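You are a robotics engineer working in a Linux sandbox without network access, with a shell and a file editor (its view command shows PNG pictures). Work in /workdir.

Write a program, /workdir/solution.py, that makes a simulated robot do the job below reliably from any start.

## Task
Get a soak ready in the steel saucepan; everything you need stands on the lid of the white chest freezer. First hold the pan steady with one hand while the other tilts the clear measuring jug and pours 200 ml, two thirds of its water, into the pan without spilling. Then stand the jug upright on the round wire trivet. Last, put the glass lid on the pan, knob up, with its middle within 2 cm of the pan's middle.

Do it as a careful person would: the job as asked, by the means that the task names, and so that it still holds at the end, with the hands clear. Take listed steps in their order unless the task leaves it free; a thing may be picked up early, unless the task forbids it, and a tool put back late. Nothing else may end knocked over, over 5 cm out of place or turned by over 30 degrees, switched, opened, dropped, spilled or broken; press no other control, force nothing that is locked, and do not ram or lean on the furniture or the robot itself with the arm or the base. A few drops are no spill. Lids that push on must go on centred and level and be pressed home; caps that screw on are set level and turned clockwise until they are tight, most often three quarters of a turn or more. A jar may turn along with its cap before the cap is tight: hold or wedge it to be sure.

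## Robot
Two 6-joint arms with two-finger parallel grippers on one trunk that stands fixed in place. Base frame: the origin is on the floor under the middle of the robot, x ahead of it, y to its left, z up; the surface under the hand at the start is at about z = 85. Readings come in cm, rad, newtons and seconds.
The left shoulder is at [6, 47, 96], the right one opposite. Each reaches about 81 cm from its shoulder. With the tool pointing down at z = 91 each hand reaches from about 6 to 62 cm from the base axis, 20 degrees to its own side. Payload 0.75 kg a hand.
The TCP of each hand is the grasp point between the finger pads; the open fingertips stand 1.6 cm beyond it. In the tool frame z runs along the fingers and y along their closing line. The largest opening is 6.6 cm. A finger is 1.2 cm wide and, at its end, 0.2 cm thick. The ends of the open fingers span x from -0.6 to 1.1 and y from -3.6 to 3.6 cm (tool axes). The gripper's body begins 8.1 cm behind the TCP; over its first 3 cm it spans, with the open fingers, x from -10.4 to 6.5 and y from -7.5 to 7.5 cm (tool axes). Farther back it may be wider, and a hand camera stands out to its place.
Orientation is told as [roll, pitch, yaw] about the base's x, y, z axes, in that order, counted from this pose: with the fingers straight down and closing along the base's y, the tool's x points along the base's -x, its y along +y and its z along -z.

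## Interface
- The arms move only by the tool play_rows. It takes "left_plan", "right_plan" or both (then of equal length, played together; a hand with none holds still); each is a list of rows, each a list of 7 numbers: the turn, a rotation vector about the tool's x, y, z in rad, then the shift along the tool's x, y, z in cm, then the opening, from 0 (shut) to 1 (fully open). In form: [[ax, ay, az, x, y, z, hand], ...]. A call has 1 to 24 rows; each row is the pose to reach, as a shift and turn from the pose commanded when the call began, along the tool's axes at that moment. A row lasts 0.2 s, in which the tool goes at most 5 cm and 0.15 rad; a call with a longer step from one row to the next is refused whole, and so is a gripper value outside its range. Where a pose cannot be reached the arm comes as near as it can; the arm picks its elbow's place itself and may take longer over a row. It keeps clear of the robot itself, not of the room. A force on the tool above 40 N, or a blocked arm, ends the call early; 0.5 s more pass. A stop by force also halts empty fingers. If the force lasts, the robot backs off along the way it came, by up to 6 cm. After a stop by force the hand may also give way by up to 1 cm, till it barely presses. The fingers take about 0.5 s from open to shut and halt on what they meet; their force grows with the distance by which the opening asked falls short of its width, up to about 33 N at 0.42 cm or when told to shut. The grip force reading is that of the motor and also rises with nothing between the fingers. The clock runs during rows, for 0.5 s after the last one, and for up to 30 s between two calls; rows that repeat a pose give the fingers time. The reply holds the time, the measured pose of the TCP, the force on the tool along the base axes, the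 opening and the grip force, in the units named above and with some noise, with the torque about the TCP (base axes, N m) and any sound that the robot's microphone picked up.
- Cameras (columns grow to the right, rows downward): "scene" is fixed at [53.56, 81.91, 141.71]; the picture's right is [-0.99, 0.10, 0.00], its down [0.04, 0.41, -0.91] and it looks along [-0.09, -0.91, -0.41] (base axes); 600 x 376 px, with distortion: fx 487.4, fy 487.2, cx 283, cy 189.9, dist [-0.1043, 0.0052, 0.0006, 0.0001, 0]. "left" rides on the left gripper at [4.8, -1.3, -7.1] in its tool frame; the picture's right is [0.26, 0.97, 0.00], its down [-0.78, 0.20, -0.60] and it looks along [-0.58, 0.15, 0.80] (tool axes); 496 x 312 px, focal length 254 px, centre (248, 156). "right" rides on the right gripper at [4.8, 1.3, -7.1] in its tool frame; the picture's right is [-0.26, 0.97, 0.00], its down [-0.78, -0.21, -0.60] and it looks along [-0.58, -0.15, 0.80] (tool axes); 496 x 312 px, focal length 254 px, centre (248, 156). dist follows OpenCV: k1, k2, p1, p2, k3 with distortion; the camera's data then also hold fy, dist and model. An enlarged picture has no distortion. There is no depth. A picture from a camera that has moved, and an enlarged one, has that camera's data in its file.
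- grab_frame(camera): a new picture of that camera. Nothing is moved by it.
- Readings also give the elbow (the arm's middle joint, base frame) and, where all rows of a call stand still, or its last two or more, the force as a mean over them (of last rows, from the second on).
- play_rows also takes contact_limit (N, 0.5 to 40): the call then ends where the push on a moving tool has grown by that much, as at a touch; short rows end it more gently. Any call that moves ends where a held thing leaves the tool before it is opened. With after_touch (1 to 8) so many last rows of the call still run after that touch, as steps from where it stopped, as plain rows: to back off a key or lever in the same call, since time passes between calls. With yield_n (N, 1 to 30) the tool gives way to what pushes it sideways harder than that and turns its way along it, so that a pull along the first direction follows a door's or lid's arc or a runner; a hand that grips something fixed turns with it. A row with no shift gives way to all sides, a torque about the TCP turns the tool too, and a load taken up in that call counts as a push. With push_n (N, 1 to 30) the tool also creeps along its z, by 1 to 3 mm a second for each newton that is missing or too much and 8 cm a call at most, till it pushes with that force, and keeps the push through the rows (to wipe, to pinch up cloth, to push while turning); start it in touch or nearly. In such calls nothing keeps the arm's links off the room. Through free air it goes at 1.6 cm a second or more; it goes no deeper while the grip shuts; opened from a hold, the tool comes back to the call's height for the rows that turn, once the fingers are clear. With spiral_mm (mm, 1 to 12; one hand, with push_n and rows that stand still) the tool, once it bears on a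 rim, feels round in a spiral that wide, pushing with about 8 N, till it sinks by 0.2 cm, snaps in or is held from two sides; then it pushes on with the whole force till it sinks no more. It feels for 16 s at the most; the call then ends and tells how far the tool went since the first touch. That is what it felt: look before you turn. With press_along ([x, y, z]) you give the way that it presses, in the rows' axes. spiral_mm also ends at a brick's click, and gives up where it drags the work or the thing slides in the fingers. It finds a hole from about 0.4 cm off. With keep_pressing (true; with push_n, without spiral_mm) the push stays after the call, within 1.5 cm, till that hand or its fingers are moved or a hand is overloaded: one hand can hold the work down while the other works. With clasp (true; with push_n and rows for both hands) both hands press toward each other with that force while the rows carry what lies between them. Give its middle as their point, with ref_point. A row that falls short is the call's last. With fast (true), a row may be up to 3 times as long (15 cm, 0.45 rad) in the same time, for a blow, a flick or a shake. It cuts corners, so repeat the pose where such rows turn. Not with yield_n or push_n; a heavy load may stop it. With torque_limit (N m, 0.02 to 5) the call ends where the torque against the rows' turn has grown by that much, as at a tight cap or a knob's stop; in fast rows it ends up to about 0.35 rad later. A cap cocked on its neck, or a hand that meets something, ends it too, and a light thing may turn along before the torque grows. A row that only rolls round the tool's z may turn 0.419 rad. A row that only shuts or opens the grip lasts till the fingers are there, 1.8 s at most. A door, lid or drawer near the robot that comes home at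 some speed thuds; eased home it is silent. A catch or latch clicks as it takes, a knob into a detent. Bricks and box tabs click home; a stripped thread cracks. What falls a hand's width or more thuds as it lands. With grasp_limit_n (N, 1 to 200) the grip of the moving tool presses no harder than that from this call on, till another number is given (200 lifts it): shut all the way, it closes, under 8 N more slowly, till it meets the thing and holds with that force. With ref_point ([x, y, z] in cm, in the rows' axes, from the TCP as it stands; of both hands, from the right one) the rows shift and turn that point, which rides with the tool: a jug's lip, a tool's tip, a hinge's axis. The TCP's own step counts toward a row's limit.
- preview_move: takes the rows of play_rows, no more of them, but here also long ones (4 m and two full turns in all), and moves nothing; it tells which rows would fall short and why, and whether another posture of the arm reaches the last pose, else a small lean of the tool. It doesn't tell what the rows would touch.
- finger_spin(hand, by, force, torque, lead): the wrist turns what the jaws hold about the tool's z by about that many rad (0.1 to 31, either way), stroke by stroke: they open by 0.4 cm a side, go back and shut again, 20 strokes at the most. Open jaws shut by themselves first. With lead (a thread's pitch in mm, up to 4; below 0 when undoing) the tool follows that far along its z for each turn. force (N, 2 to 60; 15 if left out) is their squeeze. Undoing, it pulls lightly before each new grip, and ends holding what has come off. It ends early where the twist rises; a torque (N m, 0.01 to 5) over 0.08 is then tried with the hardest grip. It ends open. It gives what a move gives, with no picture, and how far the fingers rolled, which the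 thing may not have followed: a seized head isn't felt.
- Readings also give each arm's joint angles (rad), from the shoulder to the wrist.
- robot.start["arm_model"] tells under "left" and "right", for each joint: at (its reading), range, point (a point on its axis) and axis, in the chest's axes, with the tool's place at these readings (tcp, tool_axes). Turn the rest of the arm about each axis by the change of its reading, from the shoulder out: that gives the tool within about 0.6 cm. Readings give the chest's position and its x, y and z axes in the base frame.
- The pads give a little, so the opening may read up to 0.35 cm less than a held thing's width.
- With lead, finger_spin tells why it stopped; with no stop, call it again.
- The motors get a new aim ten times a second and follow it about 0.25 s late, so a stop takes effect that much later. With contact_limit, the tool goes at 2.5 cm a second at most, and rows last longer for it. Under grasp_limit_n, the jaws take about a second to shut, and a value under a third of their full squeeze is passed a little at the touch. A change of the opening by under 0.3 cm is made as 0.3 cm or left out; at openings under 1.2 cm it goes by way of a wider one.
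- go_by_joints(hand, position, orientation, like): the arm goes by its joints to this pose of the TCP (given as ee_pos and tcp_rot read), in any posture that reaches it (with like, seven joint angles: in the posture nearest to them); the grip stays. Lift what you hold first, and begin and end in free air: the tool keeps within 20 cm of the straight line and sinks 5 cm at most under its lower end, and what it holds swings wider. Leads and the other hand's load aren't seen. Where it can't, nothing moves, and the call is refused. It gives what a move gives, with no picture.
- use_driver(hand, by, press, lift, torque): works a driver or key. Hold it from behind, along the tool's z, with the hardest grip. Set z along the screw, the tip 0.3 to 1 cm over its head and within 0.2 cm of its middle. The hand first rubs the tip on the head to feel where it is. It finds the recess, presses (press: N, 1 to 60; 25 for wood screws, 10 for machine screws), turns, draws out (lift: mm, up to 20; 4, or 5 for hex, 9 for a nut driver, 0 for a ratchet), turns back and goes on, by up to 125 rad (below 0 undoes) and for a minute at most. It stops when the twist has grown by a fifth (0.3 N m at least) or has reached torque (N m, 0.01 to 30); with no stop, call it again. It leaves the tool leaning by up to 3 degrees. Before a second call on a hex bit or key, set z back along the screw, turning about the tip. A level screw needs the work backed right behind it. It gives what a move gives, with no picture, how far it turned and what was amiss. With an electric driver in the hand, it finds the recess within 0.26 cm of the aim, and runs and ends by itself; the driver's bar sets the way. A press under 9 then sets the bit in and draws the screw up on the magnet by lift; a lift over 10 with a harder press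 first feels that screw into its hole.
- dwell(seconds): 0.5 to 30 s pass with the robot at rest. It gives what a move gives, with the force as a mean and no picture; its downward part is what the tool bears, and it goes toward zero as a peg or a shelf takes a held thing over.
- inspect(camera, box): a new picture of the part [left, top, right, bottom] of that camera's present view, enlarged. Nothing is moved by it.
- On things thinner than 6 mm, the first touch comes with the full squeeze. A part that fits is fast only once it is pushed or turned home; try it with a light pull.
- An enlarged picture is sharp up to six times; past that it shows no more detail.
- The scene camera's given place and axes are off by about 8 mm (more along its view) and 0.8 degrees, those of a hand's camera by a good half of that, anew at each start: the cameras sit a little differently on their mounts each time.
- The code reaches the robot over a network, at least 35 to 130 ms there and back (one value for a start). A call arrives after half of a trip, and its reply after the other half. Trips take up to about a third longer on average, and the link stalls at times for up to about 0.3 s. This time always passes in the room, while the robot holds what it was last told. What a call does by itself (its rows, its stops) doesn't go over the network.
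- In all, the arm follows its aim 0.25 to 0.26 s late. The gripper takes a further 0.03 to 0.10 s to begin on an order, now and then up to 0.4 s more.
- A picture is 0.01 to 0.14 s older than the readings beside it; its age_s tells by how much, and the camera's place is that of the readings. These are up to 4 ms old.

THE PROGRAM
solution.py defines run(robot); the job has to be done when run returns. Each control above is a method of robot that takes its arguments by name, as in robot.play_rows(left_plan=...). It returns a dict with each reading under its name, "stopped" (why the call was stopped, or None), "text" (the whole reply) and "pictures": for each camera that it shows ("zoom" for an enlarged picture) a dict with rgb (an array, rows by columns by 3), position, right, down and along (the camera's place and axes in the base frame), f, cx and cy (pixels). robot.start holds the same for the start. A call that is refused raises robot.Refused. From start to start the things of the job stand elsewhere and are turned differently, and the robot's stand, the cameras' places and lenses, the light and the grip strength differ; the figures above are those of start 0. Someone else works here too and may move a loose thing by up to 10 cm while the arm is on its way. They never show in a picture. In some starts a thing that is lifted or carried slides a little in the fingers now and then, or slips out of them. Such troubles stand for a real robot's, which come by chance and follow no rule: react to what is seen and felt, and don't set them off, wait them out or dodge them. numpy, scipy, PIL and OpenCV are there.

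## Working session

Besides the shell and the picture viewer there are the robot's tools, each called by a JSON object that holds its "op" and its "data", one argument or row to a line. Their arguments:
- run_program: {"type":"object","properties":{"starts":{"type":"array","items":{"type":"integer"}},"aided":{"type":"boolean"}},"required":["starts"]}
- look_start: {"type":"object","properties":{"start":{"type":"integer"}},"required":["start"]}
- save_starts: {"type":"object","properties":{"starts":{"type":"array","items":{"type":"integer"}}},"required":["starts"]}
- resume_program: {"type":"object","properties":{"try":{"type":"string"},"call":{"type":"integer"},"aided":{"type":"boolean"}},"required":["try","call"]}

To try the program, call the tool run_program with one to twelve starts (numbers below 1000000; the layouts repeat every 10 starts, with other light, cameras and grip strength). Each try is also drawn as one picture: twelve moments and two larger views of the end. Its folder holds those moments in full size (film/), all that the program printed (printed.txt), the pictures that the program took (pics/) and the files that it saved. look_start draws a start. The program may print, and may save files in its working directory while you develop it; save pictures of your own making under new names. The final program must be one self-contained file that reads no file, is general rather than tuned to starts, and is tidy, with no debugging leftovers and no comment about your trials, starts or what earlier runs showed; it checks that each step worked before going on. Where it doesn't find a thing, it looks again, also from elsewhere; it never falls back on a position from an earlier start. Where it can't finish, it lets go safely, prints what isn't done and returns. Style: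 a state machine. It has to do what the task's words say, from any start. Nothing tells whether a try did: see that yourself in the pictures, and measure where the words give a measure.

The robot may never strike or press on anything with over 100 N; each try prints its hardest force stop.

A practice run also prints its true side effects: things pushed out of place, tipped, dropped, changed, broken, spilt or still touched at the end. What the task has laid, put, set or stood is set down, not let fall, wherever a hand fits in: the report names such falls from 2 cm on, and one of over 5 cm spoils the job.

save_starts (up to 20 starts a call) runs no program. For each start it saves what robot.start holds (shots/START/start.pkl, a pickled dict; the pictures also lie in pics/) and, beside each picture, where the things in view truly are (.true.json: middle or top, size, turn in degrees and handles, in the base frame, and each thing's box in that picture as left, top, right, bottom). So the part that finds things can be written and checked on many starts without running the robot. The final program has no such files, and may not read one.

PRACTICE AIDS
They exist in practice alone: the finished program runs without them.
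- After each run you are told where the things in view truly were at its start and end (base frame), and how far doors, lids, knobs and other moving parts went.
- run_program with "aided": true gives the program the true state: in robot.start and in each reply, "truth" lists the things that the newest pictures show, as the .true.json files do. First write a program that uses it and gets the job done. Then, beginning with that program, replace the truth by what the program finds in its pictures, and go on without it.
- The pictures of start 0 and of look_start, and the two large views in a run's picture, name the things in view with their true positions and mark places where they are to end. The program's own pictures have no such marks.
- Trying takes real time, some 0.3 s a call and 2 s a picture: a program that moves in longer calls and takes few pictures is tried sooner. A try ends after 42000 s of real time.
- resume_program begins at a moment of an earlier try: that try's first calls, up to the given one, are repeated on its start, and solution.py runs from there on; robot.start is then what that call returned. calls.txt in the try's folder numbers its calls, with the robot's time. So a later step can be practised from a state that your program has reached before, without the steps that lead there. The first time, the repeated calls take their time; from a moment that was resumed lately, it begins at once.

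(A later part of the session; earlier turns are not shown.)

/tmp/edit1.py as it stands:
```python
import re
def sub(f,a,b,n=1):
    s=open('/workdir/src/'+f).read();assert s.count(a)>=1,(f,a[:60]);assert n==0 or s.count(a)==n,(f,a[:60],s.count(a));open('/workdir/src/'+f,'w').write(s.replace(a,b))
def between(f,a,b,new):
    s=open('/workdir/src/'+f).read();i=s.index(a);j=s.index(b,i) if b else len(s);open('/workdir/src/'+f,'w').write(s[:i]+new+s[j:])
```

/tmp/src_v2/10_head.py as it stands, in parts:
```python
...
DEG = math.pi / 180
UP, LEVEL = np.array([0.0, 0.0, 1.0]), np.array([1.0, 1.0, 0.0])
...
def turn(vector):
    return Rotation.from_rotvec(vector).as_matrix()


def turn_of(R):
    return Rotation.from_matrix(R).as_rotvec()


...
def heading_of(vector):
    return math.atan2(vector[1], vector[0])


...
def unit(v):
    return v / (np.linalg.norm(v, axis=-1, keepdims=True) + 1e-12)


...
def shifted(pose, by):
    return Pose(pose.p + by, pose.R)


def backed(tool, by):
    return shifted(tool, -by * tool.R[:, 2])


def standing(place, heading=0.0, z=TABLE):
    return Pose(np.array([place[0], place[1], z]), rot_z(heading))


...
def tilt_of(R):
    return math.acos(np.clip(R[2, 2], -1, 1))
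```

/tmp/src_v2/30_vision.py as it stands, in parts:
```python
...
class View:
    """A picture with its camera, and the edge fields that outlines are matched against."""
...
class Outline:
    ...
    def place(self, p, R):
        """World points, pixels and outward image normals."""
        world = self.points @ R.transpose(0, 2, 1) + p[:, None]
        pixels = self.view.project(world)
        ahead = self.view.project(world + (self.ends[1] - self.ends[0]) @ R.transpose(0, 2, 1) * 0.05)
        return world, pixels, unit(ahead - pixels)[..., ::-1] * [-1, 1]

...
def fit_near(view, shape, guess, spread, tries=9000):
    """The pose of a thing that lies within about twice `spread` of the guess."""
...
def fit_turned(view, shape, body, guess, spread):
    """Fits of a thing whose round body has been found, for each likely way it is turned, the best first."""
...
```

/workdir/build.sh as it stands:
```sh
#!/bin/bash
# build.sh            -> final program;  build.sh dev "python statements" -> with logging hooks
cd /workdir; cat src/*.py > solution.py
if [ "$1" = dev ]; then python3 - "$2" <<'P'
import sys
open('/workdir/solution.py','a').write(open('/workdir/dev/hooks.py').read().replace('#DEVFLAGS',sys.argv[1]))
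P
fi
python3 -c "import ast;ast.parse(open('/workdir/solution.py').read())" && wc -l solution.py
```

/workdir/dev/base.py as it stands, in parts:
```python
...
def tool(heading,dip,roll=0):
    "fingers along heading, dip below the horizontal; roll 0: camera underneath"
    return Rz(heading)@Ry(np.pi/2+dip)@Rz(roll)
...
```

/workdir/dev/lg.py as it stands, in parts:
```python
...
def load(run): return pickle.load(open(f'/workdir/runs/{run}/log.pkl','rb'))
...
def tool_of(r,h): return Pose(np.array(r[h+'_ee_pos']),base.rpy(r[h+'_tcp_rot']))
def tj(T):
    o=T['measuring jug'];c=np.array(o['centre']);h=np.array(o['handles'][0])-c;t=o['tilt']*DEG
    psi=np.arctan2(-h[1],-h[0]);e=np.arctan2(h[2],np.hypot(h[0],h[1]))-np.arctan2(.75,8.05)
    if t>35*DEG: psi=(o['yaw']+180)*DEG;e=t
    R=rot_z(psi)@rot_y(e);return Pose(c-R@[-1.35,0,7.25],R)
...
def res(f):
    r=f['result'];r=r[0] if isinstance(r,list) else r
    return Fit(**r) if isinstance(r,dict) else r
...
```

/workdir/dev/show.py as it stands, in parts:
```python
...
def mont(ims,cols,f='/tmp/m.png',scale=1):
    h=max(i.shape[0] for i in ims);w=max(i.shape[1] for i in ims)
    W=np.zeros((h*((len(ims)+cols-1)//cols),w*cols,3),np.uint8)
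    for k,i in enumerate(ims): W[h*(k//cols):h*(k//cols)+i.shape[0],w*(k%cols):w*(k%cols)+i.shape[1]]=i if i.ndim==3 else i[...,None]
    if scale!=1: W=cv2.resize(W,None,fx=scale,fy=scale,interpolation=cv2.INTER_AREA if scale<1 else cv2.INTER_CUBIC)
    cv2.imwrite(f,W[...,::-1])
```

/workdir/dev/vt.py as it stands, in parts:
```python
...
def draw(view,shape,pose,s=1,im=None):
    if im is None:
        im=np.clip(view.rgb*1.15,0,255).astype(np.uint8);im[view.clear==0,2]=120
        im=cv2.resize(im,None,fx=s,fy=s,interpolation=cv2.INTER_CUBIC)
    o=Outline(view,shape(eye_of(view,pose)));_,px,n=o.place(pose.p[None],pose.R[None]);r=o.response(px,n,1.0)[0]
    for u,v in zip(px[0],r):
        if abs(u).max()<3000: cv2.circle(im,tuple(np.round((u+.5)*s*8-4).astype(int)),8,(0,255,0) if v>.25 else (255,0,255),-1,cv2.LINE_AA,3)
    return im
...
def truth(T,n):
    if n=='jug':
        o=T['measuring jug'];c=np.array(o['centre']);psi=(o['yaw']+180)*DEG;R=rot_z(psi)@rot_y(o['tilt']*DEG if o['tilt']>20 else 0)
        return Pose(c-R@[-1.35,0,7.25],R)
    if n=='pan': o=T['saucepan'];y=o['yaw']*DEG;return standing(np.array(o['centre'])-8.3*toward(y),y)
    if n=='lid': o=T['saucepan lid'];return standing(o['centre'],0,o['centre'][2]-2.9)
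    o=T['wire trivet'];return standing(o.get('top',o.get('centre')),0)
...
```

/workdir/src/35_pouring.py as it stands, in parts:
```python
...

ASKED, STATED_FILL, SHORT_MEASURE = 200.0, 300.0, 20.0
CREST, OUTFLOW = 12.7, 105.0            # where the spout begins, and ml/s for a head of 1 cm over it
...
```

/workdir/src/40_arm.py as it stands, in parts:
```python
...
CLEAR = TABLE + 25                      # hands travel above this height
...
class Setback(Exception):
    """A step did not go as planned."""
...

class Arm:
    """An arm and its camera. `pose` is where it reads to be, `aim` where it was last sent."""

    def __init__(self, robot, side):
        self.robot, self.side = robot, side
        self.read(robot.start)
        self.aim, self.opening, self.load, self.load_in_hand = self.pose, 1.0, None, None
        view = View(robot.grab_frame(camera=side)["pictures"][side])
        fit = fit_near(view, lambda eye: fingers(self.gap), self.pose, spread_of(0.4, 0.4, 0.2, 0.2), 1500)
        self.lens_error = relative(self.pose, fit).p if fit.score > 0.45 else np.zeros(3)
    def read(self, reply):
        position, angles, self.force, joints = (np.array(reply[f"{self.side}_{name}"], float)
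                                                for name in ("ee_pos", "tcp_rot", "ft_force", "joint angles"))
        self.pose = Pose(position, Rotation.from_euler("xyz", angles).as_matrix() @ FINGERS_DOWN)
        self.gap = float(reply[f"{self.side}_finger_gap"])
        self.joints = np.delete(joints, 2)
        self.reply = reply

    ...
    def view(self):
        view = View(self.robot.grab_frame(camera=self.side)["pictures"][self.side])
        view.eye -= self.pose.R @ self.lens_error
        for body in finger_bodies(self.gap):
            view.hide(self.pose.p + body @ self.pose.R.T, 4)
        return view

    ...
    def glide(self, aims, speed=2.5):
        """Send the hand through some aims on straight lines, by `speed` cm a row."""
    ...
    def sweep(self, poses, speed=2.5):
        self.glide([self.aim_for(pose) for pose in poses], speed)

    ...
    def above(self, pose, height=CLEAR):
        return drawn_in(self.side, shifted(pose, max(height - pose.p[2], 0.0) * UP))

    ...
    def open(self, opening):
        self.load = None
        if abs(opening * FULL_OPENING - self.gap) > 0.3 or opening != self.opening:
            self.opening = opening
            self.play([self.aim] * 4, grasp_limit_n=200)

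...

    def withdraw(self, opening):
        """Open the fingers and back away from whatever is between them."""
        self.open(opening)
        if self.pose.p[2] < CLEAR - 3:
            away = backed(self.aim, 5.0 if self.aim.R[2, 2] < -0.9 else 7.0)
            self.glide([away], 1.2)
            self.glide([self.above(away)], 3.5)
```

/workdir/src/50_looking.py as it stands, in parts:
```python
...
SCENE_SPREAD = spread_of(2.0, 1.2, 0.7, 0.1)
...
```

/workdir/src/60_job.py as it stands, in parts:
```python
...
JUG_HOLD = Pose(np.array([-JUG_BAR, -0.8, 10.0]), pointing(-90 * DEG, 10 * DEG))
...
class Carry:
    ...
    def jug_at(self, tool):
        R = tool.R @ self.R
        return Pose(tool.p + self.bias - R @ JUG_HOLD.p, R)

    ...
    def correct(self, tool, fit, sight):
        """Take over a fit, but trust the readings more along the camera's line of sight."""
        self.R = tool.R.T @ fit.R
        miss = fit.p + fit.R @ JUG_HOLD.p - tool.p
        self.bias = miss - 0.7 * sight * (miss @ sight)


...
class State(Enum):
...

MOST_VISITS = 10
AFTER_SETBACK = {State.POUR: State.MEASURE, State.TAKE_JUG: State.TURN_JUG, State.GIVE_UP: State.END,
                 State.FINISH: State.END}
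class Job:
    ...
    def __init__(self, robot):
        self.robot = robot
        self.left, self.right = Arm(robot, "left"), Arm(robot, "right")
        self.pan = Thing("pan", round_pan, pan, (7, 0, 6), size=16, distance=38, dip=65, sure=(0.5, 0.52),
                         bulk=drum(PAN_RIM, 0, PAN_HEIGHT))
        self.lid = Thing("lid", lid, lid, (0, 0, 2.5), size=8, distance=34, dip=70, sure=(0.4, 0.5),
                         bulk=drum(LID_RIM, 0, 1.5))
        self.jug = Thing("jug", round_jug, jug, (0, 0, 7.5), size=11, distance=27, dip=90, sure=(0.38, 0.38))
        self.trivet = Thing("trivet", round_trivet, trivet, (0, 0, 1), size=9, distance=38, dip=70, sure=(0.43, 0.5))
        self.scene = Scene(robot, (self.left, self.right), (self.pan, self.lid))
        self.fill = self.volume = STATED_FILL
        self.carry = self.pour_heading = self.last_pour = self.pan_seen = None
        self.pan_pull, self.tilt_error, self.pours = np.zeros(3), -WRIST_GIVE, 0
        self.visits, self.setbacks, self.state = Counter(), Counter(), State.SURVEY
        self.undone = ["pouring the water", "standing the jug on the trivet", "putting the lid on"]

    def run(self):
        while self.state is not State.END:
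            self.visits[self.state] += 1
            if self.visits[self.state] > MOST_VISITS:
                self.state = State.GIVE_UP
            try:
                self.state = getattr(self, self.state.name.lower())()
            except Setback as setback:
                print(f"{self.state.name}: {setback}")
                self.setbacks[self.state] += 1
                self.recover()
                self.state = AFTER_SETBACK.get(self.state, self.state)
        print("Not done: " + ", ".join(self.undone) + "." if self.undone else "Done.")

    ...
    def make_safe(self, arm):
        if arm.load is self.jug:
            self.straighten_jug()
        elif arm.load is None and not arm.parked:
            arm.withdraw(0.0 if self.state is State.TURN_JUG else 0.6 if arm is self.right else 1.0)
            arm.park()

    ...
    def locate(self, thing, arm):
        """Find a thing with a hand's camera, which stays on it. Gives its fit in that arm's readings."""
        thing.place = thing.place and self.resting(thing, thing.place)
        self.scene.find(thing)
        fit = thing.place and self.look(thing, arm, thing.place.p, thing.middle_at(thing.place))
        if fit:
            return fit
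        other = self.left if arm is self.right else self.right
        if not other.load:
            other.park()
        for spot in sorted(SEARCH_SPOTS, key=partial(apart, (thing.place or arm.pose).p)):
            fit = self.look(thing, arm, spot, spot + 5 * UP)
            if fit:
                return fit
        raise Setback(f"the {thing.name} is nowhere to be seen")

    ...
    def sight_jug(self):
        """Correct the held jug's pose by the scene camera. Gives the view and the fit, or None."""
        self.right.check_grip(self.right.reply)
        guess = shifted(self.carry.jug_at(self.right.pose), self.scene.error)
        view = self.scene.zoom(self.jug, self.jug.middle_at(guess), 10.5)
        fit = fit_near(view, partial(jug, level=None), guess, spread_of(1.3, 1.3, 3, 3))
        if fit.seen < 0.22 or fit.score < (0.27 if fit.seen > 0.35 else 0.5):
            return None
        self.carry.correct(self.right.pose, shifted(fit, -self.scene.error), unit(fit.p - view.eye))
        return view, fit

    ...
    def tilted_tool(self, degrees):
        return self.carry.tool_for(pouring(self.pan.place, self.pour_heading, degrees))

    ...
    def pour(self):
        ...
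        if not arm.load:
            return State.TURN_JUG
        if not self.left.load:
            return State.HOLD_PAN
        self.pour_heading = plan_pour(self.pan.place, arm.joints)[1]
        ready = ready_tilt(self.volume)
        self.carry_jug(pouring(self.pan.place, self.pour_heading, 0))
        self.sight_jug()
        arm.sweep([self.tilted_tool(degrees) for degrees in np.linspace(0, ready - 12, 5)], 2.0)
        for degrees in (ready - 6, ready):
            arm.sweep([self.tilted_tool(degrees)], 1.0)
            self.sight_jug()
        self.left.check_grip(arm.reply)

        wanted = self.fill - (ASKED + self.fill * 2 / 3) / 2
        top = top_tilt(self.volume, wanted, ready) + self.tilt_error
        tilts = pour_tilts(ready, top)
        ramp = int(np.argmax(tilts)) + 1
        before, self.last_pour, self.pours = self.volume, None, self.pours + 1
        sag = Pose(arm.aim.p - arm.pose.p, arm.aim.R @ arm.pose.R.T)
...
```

```bash
cd /workdir; cp -r src /tmp/src_v3; python3 - <<'E'
exec(open('/tmp/edit1.py').read())
between('60_job.py','''        self.R, self.bias = tool.R.T @ place.R, np.zeros(3)
''','''    def jug_at(''','''        self.R, self.bias, self.tilted = tool.R.T @ place.R, np.zeros(3), []

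''')
between('60_job.py','''    def correct(self, tool, fit, sight):''','''# ---------------------------------------------------------------- the job''','''    def correct(self, tool, fit):
        """Take over a fit. The tilt sets the amount poured, so tilted fits count by their median."""
        self.R = tool.R.T @ fit.R
        self.bias = fit.p + fit.R @ JUG_HOLD.p - tool.p
        if tilt_of(fit.R) > 25 * DEG:
            self.tilted.append(self.R)
            self.R = self.R @ turn(np.median([turn_of(self.R.T @ R) for R in self.tilted], 0))


''')
E
python3 - <<'E'
# position error of upright sightings (along sight / across), scene vs readings, relative to the trivet as the program knows it
import sys;sys.path.insert(0,'/workdir/dev')
from lg import *
A=[]
for run in sum((runs(p) for p in ['016*','018*','019*','020*','021*','023*']),[]):
    L=load(run);out=[]
    for i,e in enumerate(L):
        if e['kind']=='call': c=e
        if e['kind']=='fit' and e['shape']=='jug': f=e
        if e['kind']=='state' and 'trivet' in e['places'] and e['places']['trivet']: tv=e['places']['trivet'][0]
        if e['kind']=='sight' and e['state'] in('PLACE_JUG','MEASURE') and e['ok'] and 'measuring jug' in e['truth']:
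            J=tj(e['truth']);fit=res(f);tool=tool_of(c['last'],'right');te=tv-truth(e['truth'],'trivet').p
            mid=lambda X:X[0]+X[1]@JUG_HOLD.p
            rd=tool.p-mid(J)-te;sc=mid(fit)-e['error']-mid(J)-te
            out.append(f"rd{np.round(rd,1)} sc{np.round(sc,1)}");A.append(np.r_[rd,sc])
    print(run[:3],run[-3:],' | '.join(out[:3]))
A=np.array(A);print(A.mean(0),A.std(0))
E
```

```text
016 113 
016 115 
016 117 
016 118 
016 119 
018 120 rd[-0.3  0.9  0.2] sc[0.  1.2 0.8] | rd[-0.3  0.9  0.2] sc[0.1 1.1 0.7]
021 118 rd[0.4 2.1 1. ] sc[0.5 2.2 0.1]
021 120 rd[-0.   0.9  0.1] sc[0.4 1.9 0.5] | rd[0.  0.9 0. ] sc[0.4 1.6 0.5]
021 121 rd[ 0.7 -1.4 -0.7] sc[ 1.  -0.   0.3] | rd[ 0.8 -1.4 -0.8] sc[ 1.1 -0.4  0.4]
021 124 rd[0.7 0.9 0.6] sc[ 0.9  0.2 -0.1] | rd[0.7 0.9 0.6] sc[ 1.  -0.3 -0.2]
021 126 rd[ 1.2 -0.7  0. ] sc[ 1.4 -0.9 -0.3] | rd[ 1.1 -0.8  0. ] sc[ 1.4 -1.2 -0.2]
023 132 rd[-2.5  2.   0.3] sc[-3.1  0.6  0.6] | rd[-2.   1.9  0.3] sc[-3.   0.5  0.6]
023 137 rd[-0.6  1.2  0.4] sc[-0.6 -0.2 -0.1] | rd[-0.7  1.2  0.5] sc[-0.6  0.1 -0. ] | rd[-0.1  1.7  0.2] sc[-0.2  1.1 -0.9]
[-0.07  0.7   0.19  0.05  0.46  0.18] [1.02 1.1  0.44 1.32 0.95 0.45]
```

```bash
cd /workdir; python3 - <<'E'
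exec(open('/tmp/edit1.py').read())
between('60_job.py','''    def correct(self, tool, fit):''','''# ---------------------------------------------------------------- the job''','''    def correct(self, tool, fit):
        """Take over a fit. The pour leaves little room for error, so tilted fits count by their median."""
        self.R, self.bias = tool.R.T @ fit.R, fit.p + fit.R @ JUG_HOLD.p - tool.p
        if tilt_of(fit.R) > 25 * DEG:
            self.tilted.append((self.R, self.bias))
            self.R = self.R @ turn(np.median([turn_of(self.R.T @ R) for R, _ in self.tilted], 0))
            self.bias = np.median([bias for _, bias in self.tilted], 0)


''')
sub('60_job.py','''shifted(fit, -self.scene.error), unit(fit.p - view.eye))''','''shifted(fit, -self.scene.error))''')
sub('60_job.py','''        arm.sweep([self.tilted_tool(degrees) for degrees in np.linspace(0, ready - 12, 5)], 2.0)
        for degrees in (ready - 6, ready):
            arm.sweep([self.tilted_tool(degrees)], 1.0)
''','''        arm.sweep([self.tilted_tool(degrees) for degrees in np.linspace(0, 0.6 * ready, 4)], 2.0)
        for share in (0.7, 0.8, 0.9, 1.0):
            arm.sweep([self.tilted_tool(share * ready)], 1.0)
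''')
sub('35_pouring.py','''200.0, 300.0, 20.0''','''200.0, 300.0, 15.0''')
# withdraw
between('40_arm.py','''    def withdraw(self, opening):''',None,'''    def withdraw(self, opening):
        """Open the fingers and back away. Level fingers sink as they go, so as not to catch under a handle."""
        self.open(opening)
        if self.pose.p[2] < CLEAR - 3:
            steepness = -self.aim.R[2, 2]
            away = backed(self.aim, 5.0 if steepness > 0.9 else 7.0)
            if steepness < 0.35:
                away = shifted(backed(self.aim, 9.0), -(9.0 * steepness + 0.8) * UP)
            self.glide([away], 1.2)
            self.glide([self.above(away)], 3.5)


''')
sub('60_job.py','''            arm.withdraw(0.0 if self.state is State.TURN_JUG else 0.6 if arm is self.right else 1.0)
''','''            arm.withdraw(0.0 if arm.gap < 0.2 else 1.0 if arm is self.left else max(arm.opening, 0.6))
''')
sub('40_arm.py','''class Arm:
''','''class NotSeen(Setback):
    """A thing shows in none of the pictures, from wherever they are taken."""


class Arm:
''')
sub('60_job.py','''        raise Setback(f"the {thing.name} is nowhere to be seen")''','''        raise NotSeen(f"the {thing.name} is nowhere to be seen")''')
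sub('60_job.py','''MOST_VISITS = 10
''','''MOST_VISITS, MOST_VAIN_SEARCHES = 10, 3
''')
sub('60_job.py','''            if self.visits[self.state] > MOST_VISITS:''','''            if self.visits[self.state] > MOST_VISITS or self.vain_searches >= MOST_VAIN_SEARCHES:''')
sub('60_job.py','''                self.setbacks[self.state] += 1
''','''                self.setbacks[self.state] += 1
                self.vain_searches += isinstance(setback, NotSeen)
''')
sub('60_job.py','''        self.visits, self.setbacks, self.state = Counter(), Counter(), State.SURVEY
''','''        self.visits, self.setbacks, self.vain_searches, self.state = Counter(), Counter(), 0, State.SURVEY
''')
E
./build.sh; sed -n 80,140p dev/mock.py; cat dev/vt.py | head -20
```

```text
1553 solution.py
    G['find_round']=lambda v,sh,lo,hi,hs,sp:[(lambda o:Fit(o.p,o.R,.7,1) if np.all(o.p[:2]>lo)and np.all(o.p[:2]<hi) else Fit(np.r_[lo,85.],np.eye(3),.1,1))(m.W[of(sh)])]
    G['Thing'].mistaken=lambda *a:False
    G['fit_turned']=lambda v,sh,b,g,sp:[b]
    G['water_level']=lambda v,p:(level_of(m.vol),.6)
    m.job=Job(m);m.job.run()
    print(start,'t',round(m.t),'vol',round(m.vol),'jug',m.W['jug'].p-m.W['trivet'].p,'lid',m.W['lid'].p-m.W['pan'].p,'worst',np.array(m.worst),{k.name:v for k,v in m.job.visits.items() if v>1})
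    return m
if __name__=='__main__':
    for s in range(10): trial(s)
import sys,glob,pickle,time,os
sys.path.insert(0,'/workdir/dev')
for f in sorted(glob.glob('/workdir/src/[1-6]*.py')): exec(compile(open(f).read(),f,'exec'))
from show import mont
np.set_printoptions(precision=2,suppress=True,linewidth=170)
def draw(view,shape,pose,s=1,im=None):
    if im is None:
        im=np.clip(view.rgb*1.15,0,255).astype(np.uint8);im[view.clear==0,2]=120
        im=cv2.resize(im,None,fx=s,fy=s,interpolation=cv2.INTER_CUBIC)
    o=Outline(view,shape(eye_of(view,pose)));_,px,n=o.place(pose.p[None],pose.R[None]);r=o.response(px,n,1.0)[0]
    for u,v in zip(px[0],r):
        if abs(u).max()<3000: cv2.circle(im,tuple(np.round((u+.5)*s*8-4).astype(int)),8,(0,255,0) if v>.25 else (255,0,255),-1,cv2.LINE_AA,3)
    return im
def entries(tag,runs='007*'):
    for f in sorted(glob.glob(f'/workdir/runs/{runs}/log.pkl')):
        for e in pickle.load(open(f,'rb')):
            if e[0]==tag: yield f.split('/')[-2],list(e[2]['pictures'].values())[0],e[2],(e[3] if len(e)>3 else {o['name']:o for o in e[2]['truth']})
def truth(T,n):
    if n=='jug':
        o=T['measuring jug'];c=np.array(o['centre']);psi=(o['yaw']+180)*DEG;R=rot_z(psi)@rot_y(o['tilt']*DEG if o['tilt']>20 else 0)
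```

```bash
cd /workdir; python3 dev/mock.py 2>&1 | cut -c1-220 | grep -v '^Poured\|^The lid\|^Done'; ./build.sh
```

```text
0 t 118 vol 107 jug [0.  0.  1.5] lid [0.  0.  8.6] worst [57.51  0.24  0.37] {}
1 t 118 vol 107 jug [ 0.  -0.   1.5] lid [0.  0.  8.6] worst [56.5   0.3   0.34] {}
2 t 118 vol 107 jug [0.  0.  1.5] lid [ 0.  -0.   8.6] worst [56.5   0.3   0.34] {}
3 t 158 vol 107 jug [-0.  -0.   1.5] lid [0.  0.  8.6] worst [56.5   0.3   0.39] {'TURN_JUG': 3}
4 t 117 vol 107 jug [0.  0.  1.5] lid [ 0.  -0.   8.6] worst [57.21  0.3   0.55] {}
5 t 192 vol 107 jug [-0.  -0.   1.5] lid [ 0.  -0.   8.6] worst [56.66  0.3   0.35] {'TURN_JUG': 4}
6 t 119 vol 107 jug [-0.   0.   1.5] lid [ 0.  -0.   8.6] worst [56.5   0.27  0.33] {}
7 t 137 vol 107 jug [ 0.  -0.   1.5] lid [ 0.  -0.   8.6] worst [56.55  0.3   0.45] {'TURN_JUG': 2}
8 t 159 vol 107 jug [-0.  -0.   1.5] lid [ 0.  -0.   8.6] worst [56.5   0.3   0.42] {'TURN_JUG': 3}
9 t 138 vol 107 jug [ 0.  -0.   1.5] lid [0.  0.  8.6] worst [56.5   0.3   0.34] {'TURN_JUG': 2}
1553 solution.py
```

{"op": "run_program", "data": {
  "starts": [300,303,307]
}}

```text
start 300: the program ran to its end; ended at 160 s after 154 calls; force stops 0; side effects: none; picture: runs/024_start300/film.png
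truly, at the start (base frame, cm): saucepan middle [38.7, 12.3, 89.9], turned -180.0 degrees; measuring jug middle [39.6, -18.0, 92.2], turned -107.0 degrees; wire trivet top [63.0, -10.0, 86.5], turned 145.0 degrees; saucepan lid middle [72.1, 14.0, 87.9], turned -13.0 degrees; chest freezer lid middle [53.8, 10.0, 82.2], turned to -0.0 degrees (shut 0.0, open 80.0)
truly, at the end (base frame, cm): saucepan middle [38.8, 12.4, 89.9], turned -180.0 degrees; measuring jug middle [63.3, -12.8, 93.7], turned -99.0 degrees; wire trivet top [63.0, -10.0, 86.5], turned 145.0 degrees; saucepan lid middle [47.2, 12.5, 96.6], turned -41.0 degrees
truly, parts that move: chest freezer lid turns from 0 (shut) to 80 (open) degrees: -0 at the start, -0 to -0 on the way, -0 at the end
Poured 182 ml, by the water left in the jug.
Poured 203 ml, by the water left in the jug.
The lid is 0.5 cm from the pan's middle and leans by 1 degrees.
Done.

start 303: the program ran to its end; ended at 207 s after 193 calls; force stops 0; side effects: none; picture: runs/024_start303/film.png
truly, at the start (base frame, cm): saucepan middle [38.7, 7.3, 89.9], turned -180.0 degrees; measuring jug middle [39.3, -19.6, 92.2], turned 158.0 degrees; wire trivet top [63.0, -15.0, 86.5], turned 145.0 degrees; saucepan lid middle [68.2, 14.4, 87.9], turned -103.0 degrees; chest freezer lid middle [53.8, 5.0, 82.2], turned to -0.0 degrees (shut 0.0, open 80.0)
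truly, at the end (base frame, cm): saucepan middle [38.7, 7.5, 89.9], turned -180.0 degrees; measuring jug middle [62.6, -16.4, 93.7], turned -104.0 degrees; wire trivet top [63.0, -15.0, 86.5], turned 145.0 degrees; saucepan lid middle [47.1, 7.7, 96.6], turned -134.0 degrees
truly, parts that move: chest freezer lid turns from 0 (shut) to 80 (open) degrees: -0 at the start, -0 to -0 on the way, -0 at the end
HOLD_PAN: the left hand stays 35 cm from where it should be
Poured 199 ml, going by the tilt; the water level does not show.
The lid is 0.3 cm from the pan's middle and leans by 2 degrees.
Done.

start 307: the program ran to its end; ended at 193 s after 192 calls; force stops 0; side effects: none; picture: runs/024_start307/film.png
truly, at the start (base frame, cm): saucepan middle [38.7, 12.3, 89.9], turned -180.0 degrees; measuring jug middle [41.1, -16.7, 92.2], turned -67.0 degrees; wire trivet top [63.0, -10.0, 86.5], turned 145.0 degrees; saucepan lid middle [70.0, 26.1, 87.9], turned -54.0 degrees; chest freezer lid middle [53.8, 10.0, 82.2], turned to -0.0 degrees (shut 0.0, open 80.0)
truly, at the end (base frame, cm): saucepan middle [45.1, 13.2, 89.9], turned -179.0 degrees; measuring jug middle [62.7, -10.0, 93.7], turned -99.0 degrees; wire trivet top [63.0, -10.0, 86.5], turned 145.0 degrees; saucepan lid middle [53.4, 13.4, 96.5], turned -74.0 degrees
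truly, parts that move: chest freezer lid turns from 0 (shut) to 80 (open) degrees: -0 at the start, -0 to -0 on the way, -0 at the end
HOLD_PAN: the left hand stays 9 cm from where it should be
HOLD_PAN: the pan has been moved
Poured 206 ml, by the water left in the jug.
The lid is 0.7 cm from the pan's middle and leans by 3 degrees.
Done.
```

```bash
cd /workdir; ls runs/024_start303 runs/024_start303/pics | head -80; head -c 1500 runs/024_start303/calls.txt
```

```text
runs/024_start303:
calls.txt
film
film.png
pics
printed.txt
solution.py

runs/024_start303/pics:
000_left.json
000_left.png
000_right.json
000_right.png
000_scene.json
000_scene.png
001_left.json
001_left.png
002_right.json
002_right.png
003_scene.json
003_scene.png
005_zoom.json
005_zoom.png
006_zoom.json
006_zoom.png
007_zoom.json
007_zoom.png
008_zoom.json
008_zoom.png
009_zoom.json
009_zoom.png
010_zoom.json
010_zoom.png
011_zoom.json
011_zoom.png
012_zoom.json
012_zoom.png
013_zoom.json
013_zoom.png
014_zoom.json
014_zoom.png
017_right.json
017_right.png
022_right.json
022_right.png
025_zoom.json
025_zoom.png
037_zoom.json
037_zoom.png
040_right.json
040_right.png
045_right.json
045_right.png
047_zoom.json
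047_zoom.png
060_zoom.json
060_zoom.png
063_right.json
063_right.png
064_zoom.json
064_zoom.png
067_left.json
067_left.png
078_zoom.json
078_zoom.png
080_left.json
080_left.png
085_left.json
085_left.png
087_left.json
087_left.png
088_zoom.json
088_zoom.png
097_right.json
097_right.png
099_right.json
099_right.png
101_right.json
101_right.png
102_zoom.json
1 0.0 s grab_frame
2 0.1 s grab_frame
3 0.2 s grab_frame
4 1.6 s go_by_joints
5 1.6 s inspect
6 1.9 s inspect
7 2.1 s inspect
8 2.3 s inspect
9 2.5 s inspect
10 2.9 s inspect
11 3.1 s inspect
12 3.3 s inspect
13 3.5 s inspect
14 3.6 s inspect
15 5.4 s go_by_joints
16 5.5 s grab_frame
17 7.1 s go_by_joints
18 8.1 s play_rows
19 8.8 s play_rows
20 9.6 s play_rows
21 9.6 s grab_frame
22 11.9 s play_rows
23 12.0 s inspect
24 14.2 s play_rows
25 15.1 s play_rows
26 15.9 s play_rows
27 17.8 s play_rows
28 19.6 s play_rows
29 21.1 s play_rows
30 22.1 s play_rows
31 23.6 s play_rows
32 24.6 s play_rows
33 24.6 s inspect
34 25.8 s go_by_joints
35 27.6 s play_rows
36 27.6 s grab_frame
37 29.1 s go_by_joints
38 30.0 s play_rows
39 30.8 s play_rows
40 30.8 s grab_frame
41 33.2 s play_rows
42 33.2 s inspect
43 35.4 s play_rows
44 36.4 s play_rows
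45 37.1 s play_rows
46 39.1 s play_rows
47 40.6 s play_rows
48 42.2 s play_rows
49 43.1 s play_rows
50 44.7 s play_rows
51 45.6 s play_rows
52 45.7 s inspect
53 46.8 s go_by_joints
54 49.4 s play_rows
55 49.4 s grab_frame
56 50.0 s inspect
57 51.7 s go_by_joints
58 51.8 s grab_frame
59 54.5 s go_by_joints
60 55.3 s play_rows
61 56.1 s play_rows
62 56.8 s play_rows
63 57.9 s dwell
64 59.4 s go_by_joints
65 60.4 s dwell
66 63.6 s go_by_joints
67 63.6 s inspect
68 65.4 s go_by_joints
69 65.4 s grab_frame
70 67.6 s go_by_joints
71 68.6 s play_rows
72 69.3 s play_rows
73 69.4 s grab_frame
74 71.1 s play_rows
75 71.2 s grab_frame
76 71.5 s inspect
77 7
```

View /workdir/runs/024_start303/film.png

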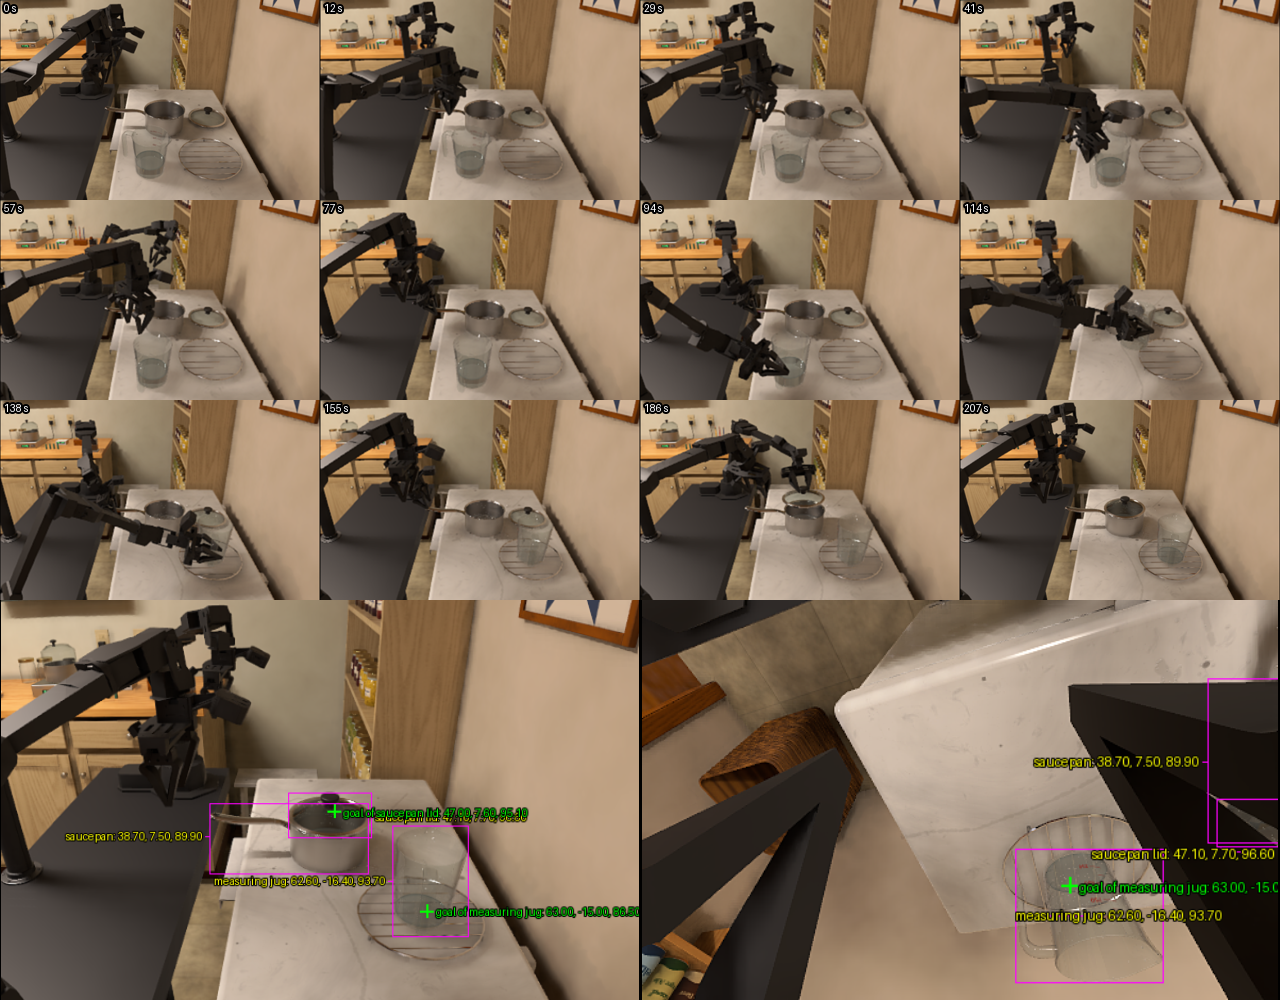

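```bash
cd /workdir; ls runs/024_start303/film; ls runs/024_start303/pics | grep png | tr '\n' ' '; echo; sed -n 77,150p runs/024_start303/calls.txt | tr '\n' ';'; echo; cat runs/024_start303/pics/003_scene.json; cat runs/024_start303/pics/067_left.json; cat runs/024_start303/pics/063_right.json; cat dev/show.py
```

```text
00_0s.png
01_12s.png
02_29s.png
03_41s.png
04_57s.png
05_77s.png
06_94s.png
07_114s.png
08_138s.png
09_155s.png
10_186s.png
11_207s.png
000_left.png 000_right.png 000_scene.png 001_left.png 002_right.png 003_scene.png 005_zoom.png 006_zoom.png 007_zoom.png 008_zoom.png 009_zoom.png 010_zoom.png 011_zoom.png 012_zoom.png 013_zoom.png 014_zoom.png 017_right.png 022_right.png 025_zoom.png 037_zoom.png 040_right.png 045_right.png 047_zoom.png 060_zoom.png 063_right.png 064_zoom.png 067_left.png 078_zoom.png 080_left.png 085_left.png 087_left.png 088_zoom.png 097_right.png 099_right.png 101_right.png 102_zoom.png 110_zoom.png 112_zoom.png 116_zoom.png 118_zoom.png 120_zoom.png 123_zoom.png 130_zoom.png 133_zoom.png 137_zoom.png 138_zoom.png 140_zoom.png 142_zoom.png 155_zoom.png 156_zoom.png 157_zoom.png 158_zoom.png 159_zoom.png 160_zoom.png 165_right.png 172_zoom.png 173_zoom.png 176_left.png 182_left.png 185_left.png 186_zoom.png 190_zoom.png 193_right.png 198_right.png 203_right.png 206_right.png 220_right.png 
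77 73.5 s play_rows;78 77.2 s play_rows;79 78.8 s play_rows;80 80.6 s go_by_joints;81 82.2 s play_rows;82 82.9 s play_rows;83 82.9 s grab_frame;84 85.5 s play_rows;85 85.5 s grab_frame;86 87.2 s play_rows;87 87.3 s grab_frame;88 87.9 s inspect;89 89.9 s play_rows;90 90.9 s play_rows;91 92.8 s play_rows;92 94.4 s play_rows;93 95.3 s play_rows;94 95.4 s inspect;95 98.6 s play_rows;96 98.6 s inspect;97 100.8 s play_rows;98 102.0 s play_rows;99 102.0 s inspect;100 103.8 s play_rows;101 103.8 s inspect;102 105.5 s play_rows;103 105.5 s inspect;104 107.1 s play_rows;105 107.2 s inspect;106 109.0 s play_rows;107 111.2 s play_rows;108 113.8 s play_rows;109 115.6 s play_rows;110 116.6 s dwell;111 116.6 s inspect;112 118.3 s play_rows;113 119.3 s dwell;114 119.4 s inspect;115 123.2 s play_rows;116 124.3 s dwell;117 124.3 s inspect;118 124.7 s inspect;119 128.4 s play_rows;120 128.4 s inspect;121 129.4 s play_rows;122 129.4 s inspect;123 130.7 s play_rows;124 131.7 s play_rows;125 132.6 s play_rows;126 133.6 s play_rows;127 134.5 s play_rows;128 135.5 s play_rows;129 136.2 s play_rows;130 138.2 s play_rows;131 140.4 s play_rows;132 141.9 s play_rows;133 142.0 s inspect;134 142.1 s inspect;135 142.5 s inspect;136 142.8 s inspect;137 143.2 s inspect;138 143.5 s inspect;139 146.3 s go_by_joints;140 147.0 s play_rows;141 149.0 s play_rows;142 149.0 s grab_frame;143 151.1 s go_by_joints;144 153.6 s play_rows;145 155.4 s play_rows;146 156.6 s play_rows;147 157.9 s go_by_joints;148 157.9 s inspect;149 158.2 s inspect;150 159.9 s go_by_joints;
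{"position": [40.09, -82.86, 143.83], "right": [1.0, 0.0016, 0.0], "down": [0.0007, -0.4569, -0.8895], "along": [-0.0014, 0.8895, -0.4569], "f": 448.1, "cx": 283.0, "cy": 189.9, "fy": 447.9, "dist": [-0.1043, 0.0052, 0.0006, 0.0001, 0], "model": "radial", "age_s": 0.081}{"position": [30.94, 22.41, 115.98], "right": [0.5053, 0.8561, -0.109], "down": [0.4713, -0.1679, 0.8658], "along": [0.7229, -0.4889, -0.4883], "f": 254.4, "cx": 248.0, "cy": 156.0, "age_s": 0.045}{"position": [31.6, -30.56, 116.75], "right": [-0.3104, 0.9506, 0.0013], "down": [0.7704, 0.2508, 0.5862], "along": [0.5568, 0.1829, -0.8102], "f": 254.4, "cx": 248.0, "cy": 156.0, "age_s": 0.054}import sys,pickle,numpy as np,cv2
def get(run,tag,k=0):
    L=pickle.load(open(f'/workdir/runs/{run}/log.pkl','rb'))
    e=[x for x in L if x[0]==tag][k]
    return list(e[2]['pictures'].values())[0],e[1],e[2]
def mont(ims,cols,f='/tmp/m.png',scale=1):
    h=max(i.shape[0] for i in ims);w=max(i.shape[1] for i in ims)
    W=np.zeros((h*((len(ims)+cols-1)//cols),w*cols,3),np.uint8)
    for k,i in enumerate(ims): W[h*(k//cols):h*(k//cols)+i.shape[0],w*(k%cols):w*(k%cols)+i.shape[1]]=i if i.ndim==3 else i[...,None]
    if scale!=1: W=cv2.resize(W,None,fx=scale,fy=scale,interpolation=cv2.INTER_AREA if scale<1 else cv2.INTER_CUBIC)
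    cv2.imwrite(f,W[...,::-1])
```

```bash
cd /workdir; ls runs/024_start307/film; ls runs/024_start307/pics | grep png | tr '\n' ' '; echo; sed -n 30,100p runs/024_start307/calls.txt | tr '\n' ';'; echo; cat runs/024_start307/pics/003_scene.json
```

```text
00_0s.png
01_11s.png
02_27s.png
03_38s.png
04_55s.png
05_71s.png
06_87s.png
07_106s.png
08_126s.png
09_142s.png
10_168s.png
11_193s.png
000_left.png 000_right.png 000_scene.png 001_left.png 002_right.png 003_scene.png 005_zoom.png 006_zoom.png 007_zoom.png 008_zoom.png 009_zoom.png 010_zoom.png 011_zoom.png 012_zoom.png 013_zoom.png 014_zoom.png 017_right.png 021_right.png 024_zoom.png 036_zoom.png 039_right.png 040_zoom.png 043_left.png 056_zoom.png 059_left.png 063_left.png 066_left.png 067_zoom.png 074_zoom.png 076_left.png 081_left.png 083_left.png 084_zoom.png 096_right.png 098_right.png 101_right.png 102_zoom.png 109_zoom.png 112_zoom.png 115_zoom.png 117_zoom.png 120_zoom.png 122_zoom.png 129_zoom.png 130_zoom.png 133_zoom.png 136_zoom.png 150_zoom.png 151_zoom.png 156_right.png 166_zoom.png 167_zoom.png 170_left.png 176_left.png 179_left.png 180_zoom.png 181_zoom.png 182_zoom.png 183_zoom.png 184_zoom.png 191_zoom.png 193_right.png 199_right.png 203_right.png 220_right.png 
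30 21.9 s play_rows;31 22.8 s play_rows;32 22.9 s inspect;33 24.0 s go_by_joints;34 26.6 s play_rows;35 26.6 s grab_frame;36 27.1 s inspect;37 28.8 s go_by_joints;38 28.8 s grab_frame;39 31.3 s go_by_joints;40 32.5 s play_rows;41 33.2 s play_rows;42 34.1 s play_rows;43 35.1 s dwell;44 36.6 s go_by_joints;45 37.7 s dwell;46 38.4 s play_rows;47 41.0 s play_rows;48 42.4 s go_by_joints;49 42.5 s inspect;50 44.2 s go_by_joints;51 44.2 s grab_frame;52 46.4 s go_by_joints;53 47.4 s play_rows;54 48.1 s play_rows;55 48.1 s grab_frame;56 49.8 s play_rows;57 49.8 s grab_frame;58 50.2 s inspect;59 51.4 s dwell;60 52.5 s dwell;61 54.2 s play_rows;62 55.2 s play_rows;63 56.5 s go_by_joints;64 56.6 s inspect;65 58.3 s go_by_joints;66 58.3 s grab_frame;67 60.4 s go_by_joints;68 61.3 s play_rows;69 62.1 s play_rows;70 62.1 s grab_frame;71 63.8 s play_rows;72 63.8 s grab_frame;73 64.2 s inspect;74 66.1 s play_rows;75 69.9 s play_rows;76 71.3 s play_rows;77 72.1 s play_rows;78 73.6 s play_rows;79 75.4 s go_by_joints;80 77.0 s play_rows;81 77.8 s play_rows;82 77.8 s grab_frame;83 80.2 s play_rows;84 80.3 s grab_frame;85 82.1 s play_rows;86 82.1 s grab_frame;87 82.8 s inspect;88 84.7 s play_rows;89 85.4 s play_rows;90 87.4 s play_rows;91 89.1 s play_rows;92 90.1 s play_rows;93 90.1 s inspect;94 94.0 s play_rows;95 94.1 s inspect;96 96.3 s play_rows;97 97.4 s play_rows;98 97.5 s inspect;99 98.8 s play_rows;100 98.8 s inspect;
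{"position": [44.47, 127.73, 149.17], "right": [-1.0, -0.0097, 0.0], "down": [-0.0033, 0.3456, -0.9384], "along": [0.0091, -0.9383, -0.3456], "f": 487.4, "cx": 283.0, "cy": 189.9, "fy": 487.2, "dist": [-0.1043, 0.0052, 0.0006, 0.0001, 0], "model": "radial", "age_s": 0.024}
```

```bash
cd /workdir; cat > /tmp/mv.py <<'E'
# mv.py cols scale file...
import sys;sys.path.insert(0,'/workdir/dev')
from show import *
ims=[cv2.imread(f)[...,::-1] for f in sys.argv[3:]]
h=min(i.shape[0] for i in ims)
ims=[cv2.resize(i,None,fx=h/i.shape[0],fy=h/i.shape[0],interpolation=cv2.INTER_AREA) for i in ims]
mont(ims,int(sys.argv[1]),scale=float(sys.argv[2]))
E
A=runs/024_start303; B=runs/024_start307; python3 /tmp/mv.py 3 1 $A/film/04_57s.png $A/pics/067_left.png $A/pics/080_left.png $B/pics/043_left.png $B/pics/059_left.png $B/film/03_38s.png
```

```text
(no output)
```

View /tmp/m.png

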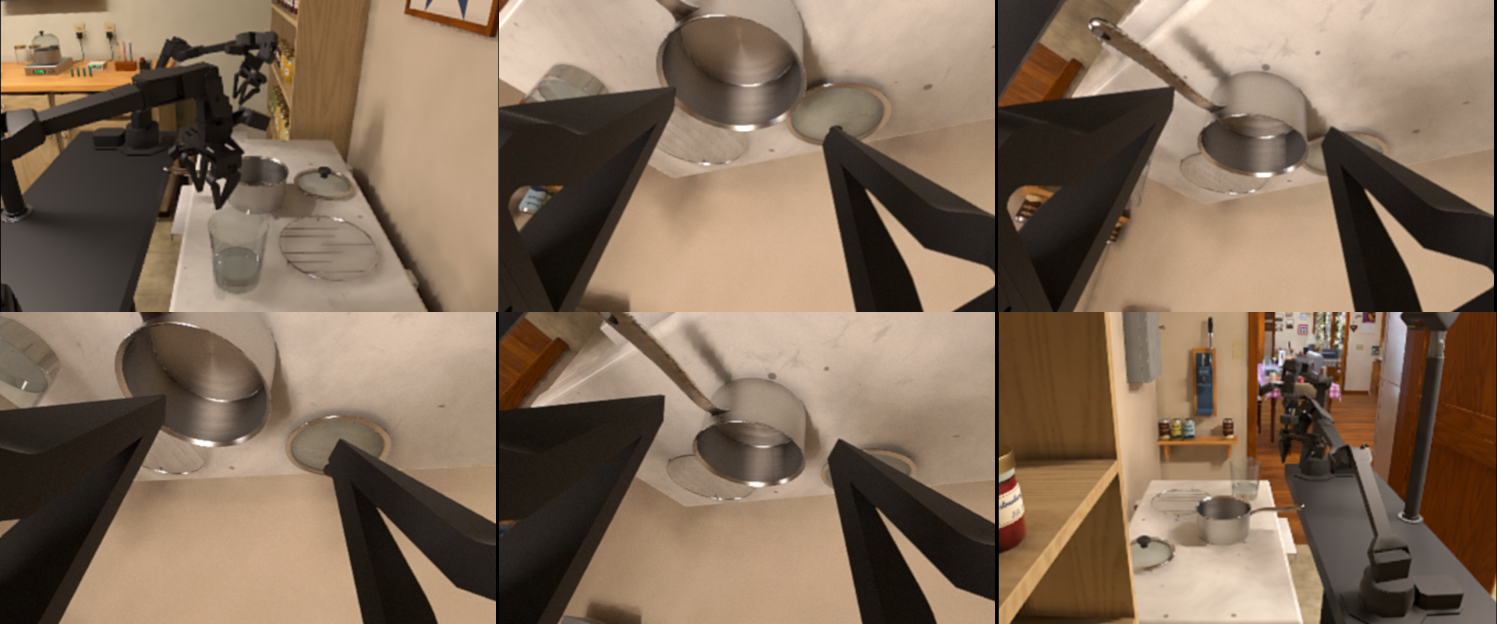

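```bash
cd /workdir; cat > /tmp/rp.py <<'E'
# helpers to replay fits on the pictures of a run without log
import sys,json;sys.path.insert(0,'/workdir/dev')
from vt import *
def pic(run,n):
    f=glob.glob(f'/workdir/runs/{run}/pics/{n:03d}_*.json')[0]
    d=json.load(open(f));d['rgb']=cv2.imread(f[:-5]+'.png')[...,::-1];return d
E
python3 - <<'E'
exec(open('/tmp/rp.py').read())
ims=[]
for run,ns,y in(('024_start303',(5,64,78),7.3),('024_start307',(5,6,40,56),12.3)):
    for n in ns:
        v=View(pic(run,n));g=standing([47,y],math.pi)
        b=fit_near(v,round_pan,g,SCENE_SPREAD,4000);fs=fit_turned(v,pan,b,g,SCENE_SPREAD)
        print(run,n,v.size,[(round(heading_of(f.R[:,0])/DEG),round(f.score,2),round(f.seen,2)) for f in fs])
        ims.append(draw(v,pan,fs[0]))
mont(ims,3,scale=.8)
E
```

```text
024_start303 5 (600, 377) [(180, 0.8, 1.0), (-41, 0.68, 1.0), (-170, 0.66, 1.0), (5, 0.64, 1.0), (-3, 0.63, 1.0)]
024_start303 64 (600, 377) [(-41, 0.49, 1.0), (130, 0.46, 1.0), (-4, 0.46, 1.0), (5, 0.44, 1.0), (121, 0.44, 1.0)]
024_start303 78 (600, 377) [(-180, 0.82, 1.0), (-41, 0.69, 1.0), (-170, 0.67, 1.0), (6, 0.66, 1.0), (-3, 0.66, 1.0)]
024_start307 5 (600, 377) [(-1, 0.69, 1.0), (-178, 0.69, 1.0), (-10, 0.65, 1.0), (9, 0.65, 1.0), (-19, 0.63, 1.0)]
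024_start307 6 (600, 377) [(-178, 0.72, 1.0), (-1, 0.7, 1.0), (9, 0.69, 1.0), (-11, 0.67, 1.0), (-20, 0.63, 1.0)]
024_start307 40 (600, 377) [(-1, 0.72, 1.0), (-178, 0.73, 0.97), (9, 0.7, 1.0), (-11, 0.67, 1.0), (-20, 0.66, 1.0)]
024_start307 56 (600, 377) [(-179, 0.71, 1.0), (-1, 0.7, 1.0), (10, 0.69, 1.0), (-10, 0.66, 1.0), (-20, 0.64, 1.0)]
```

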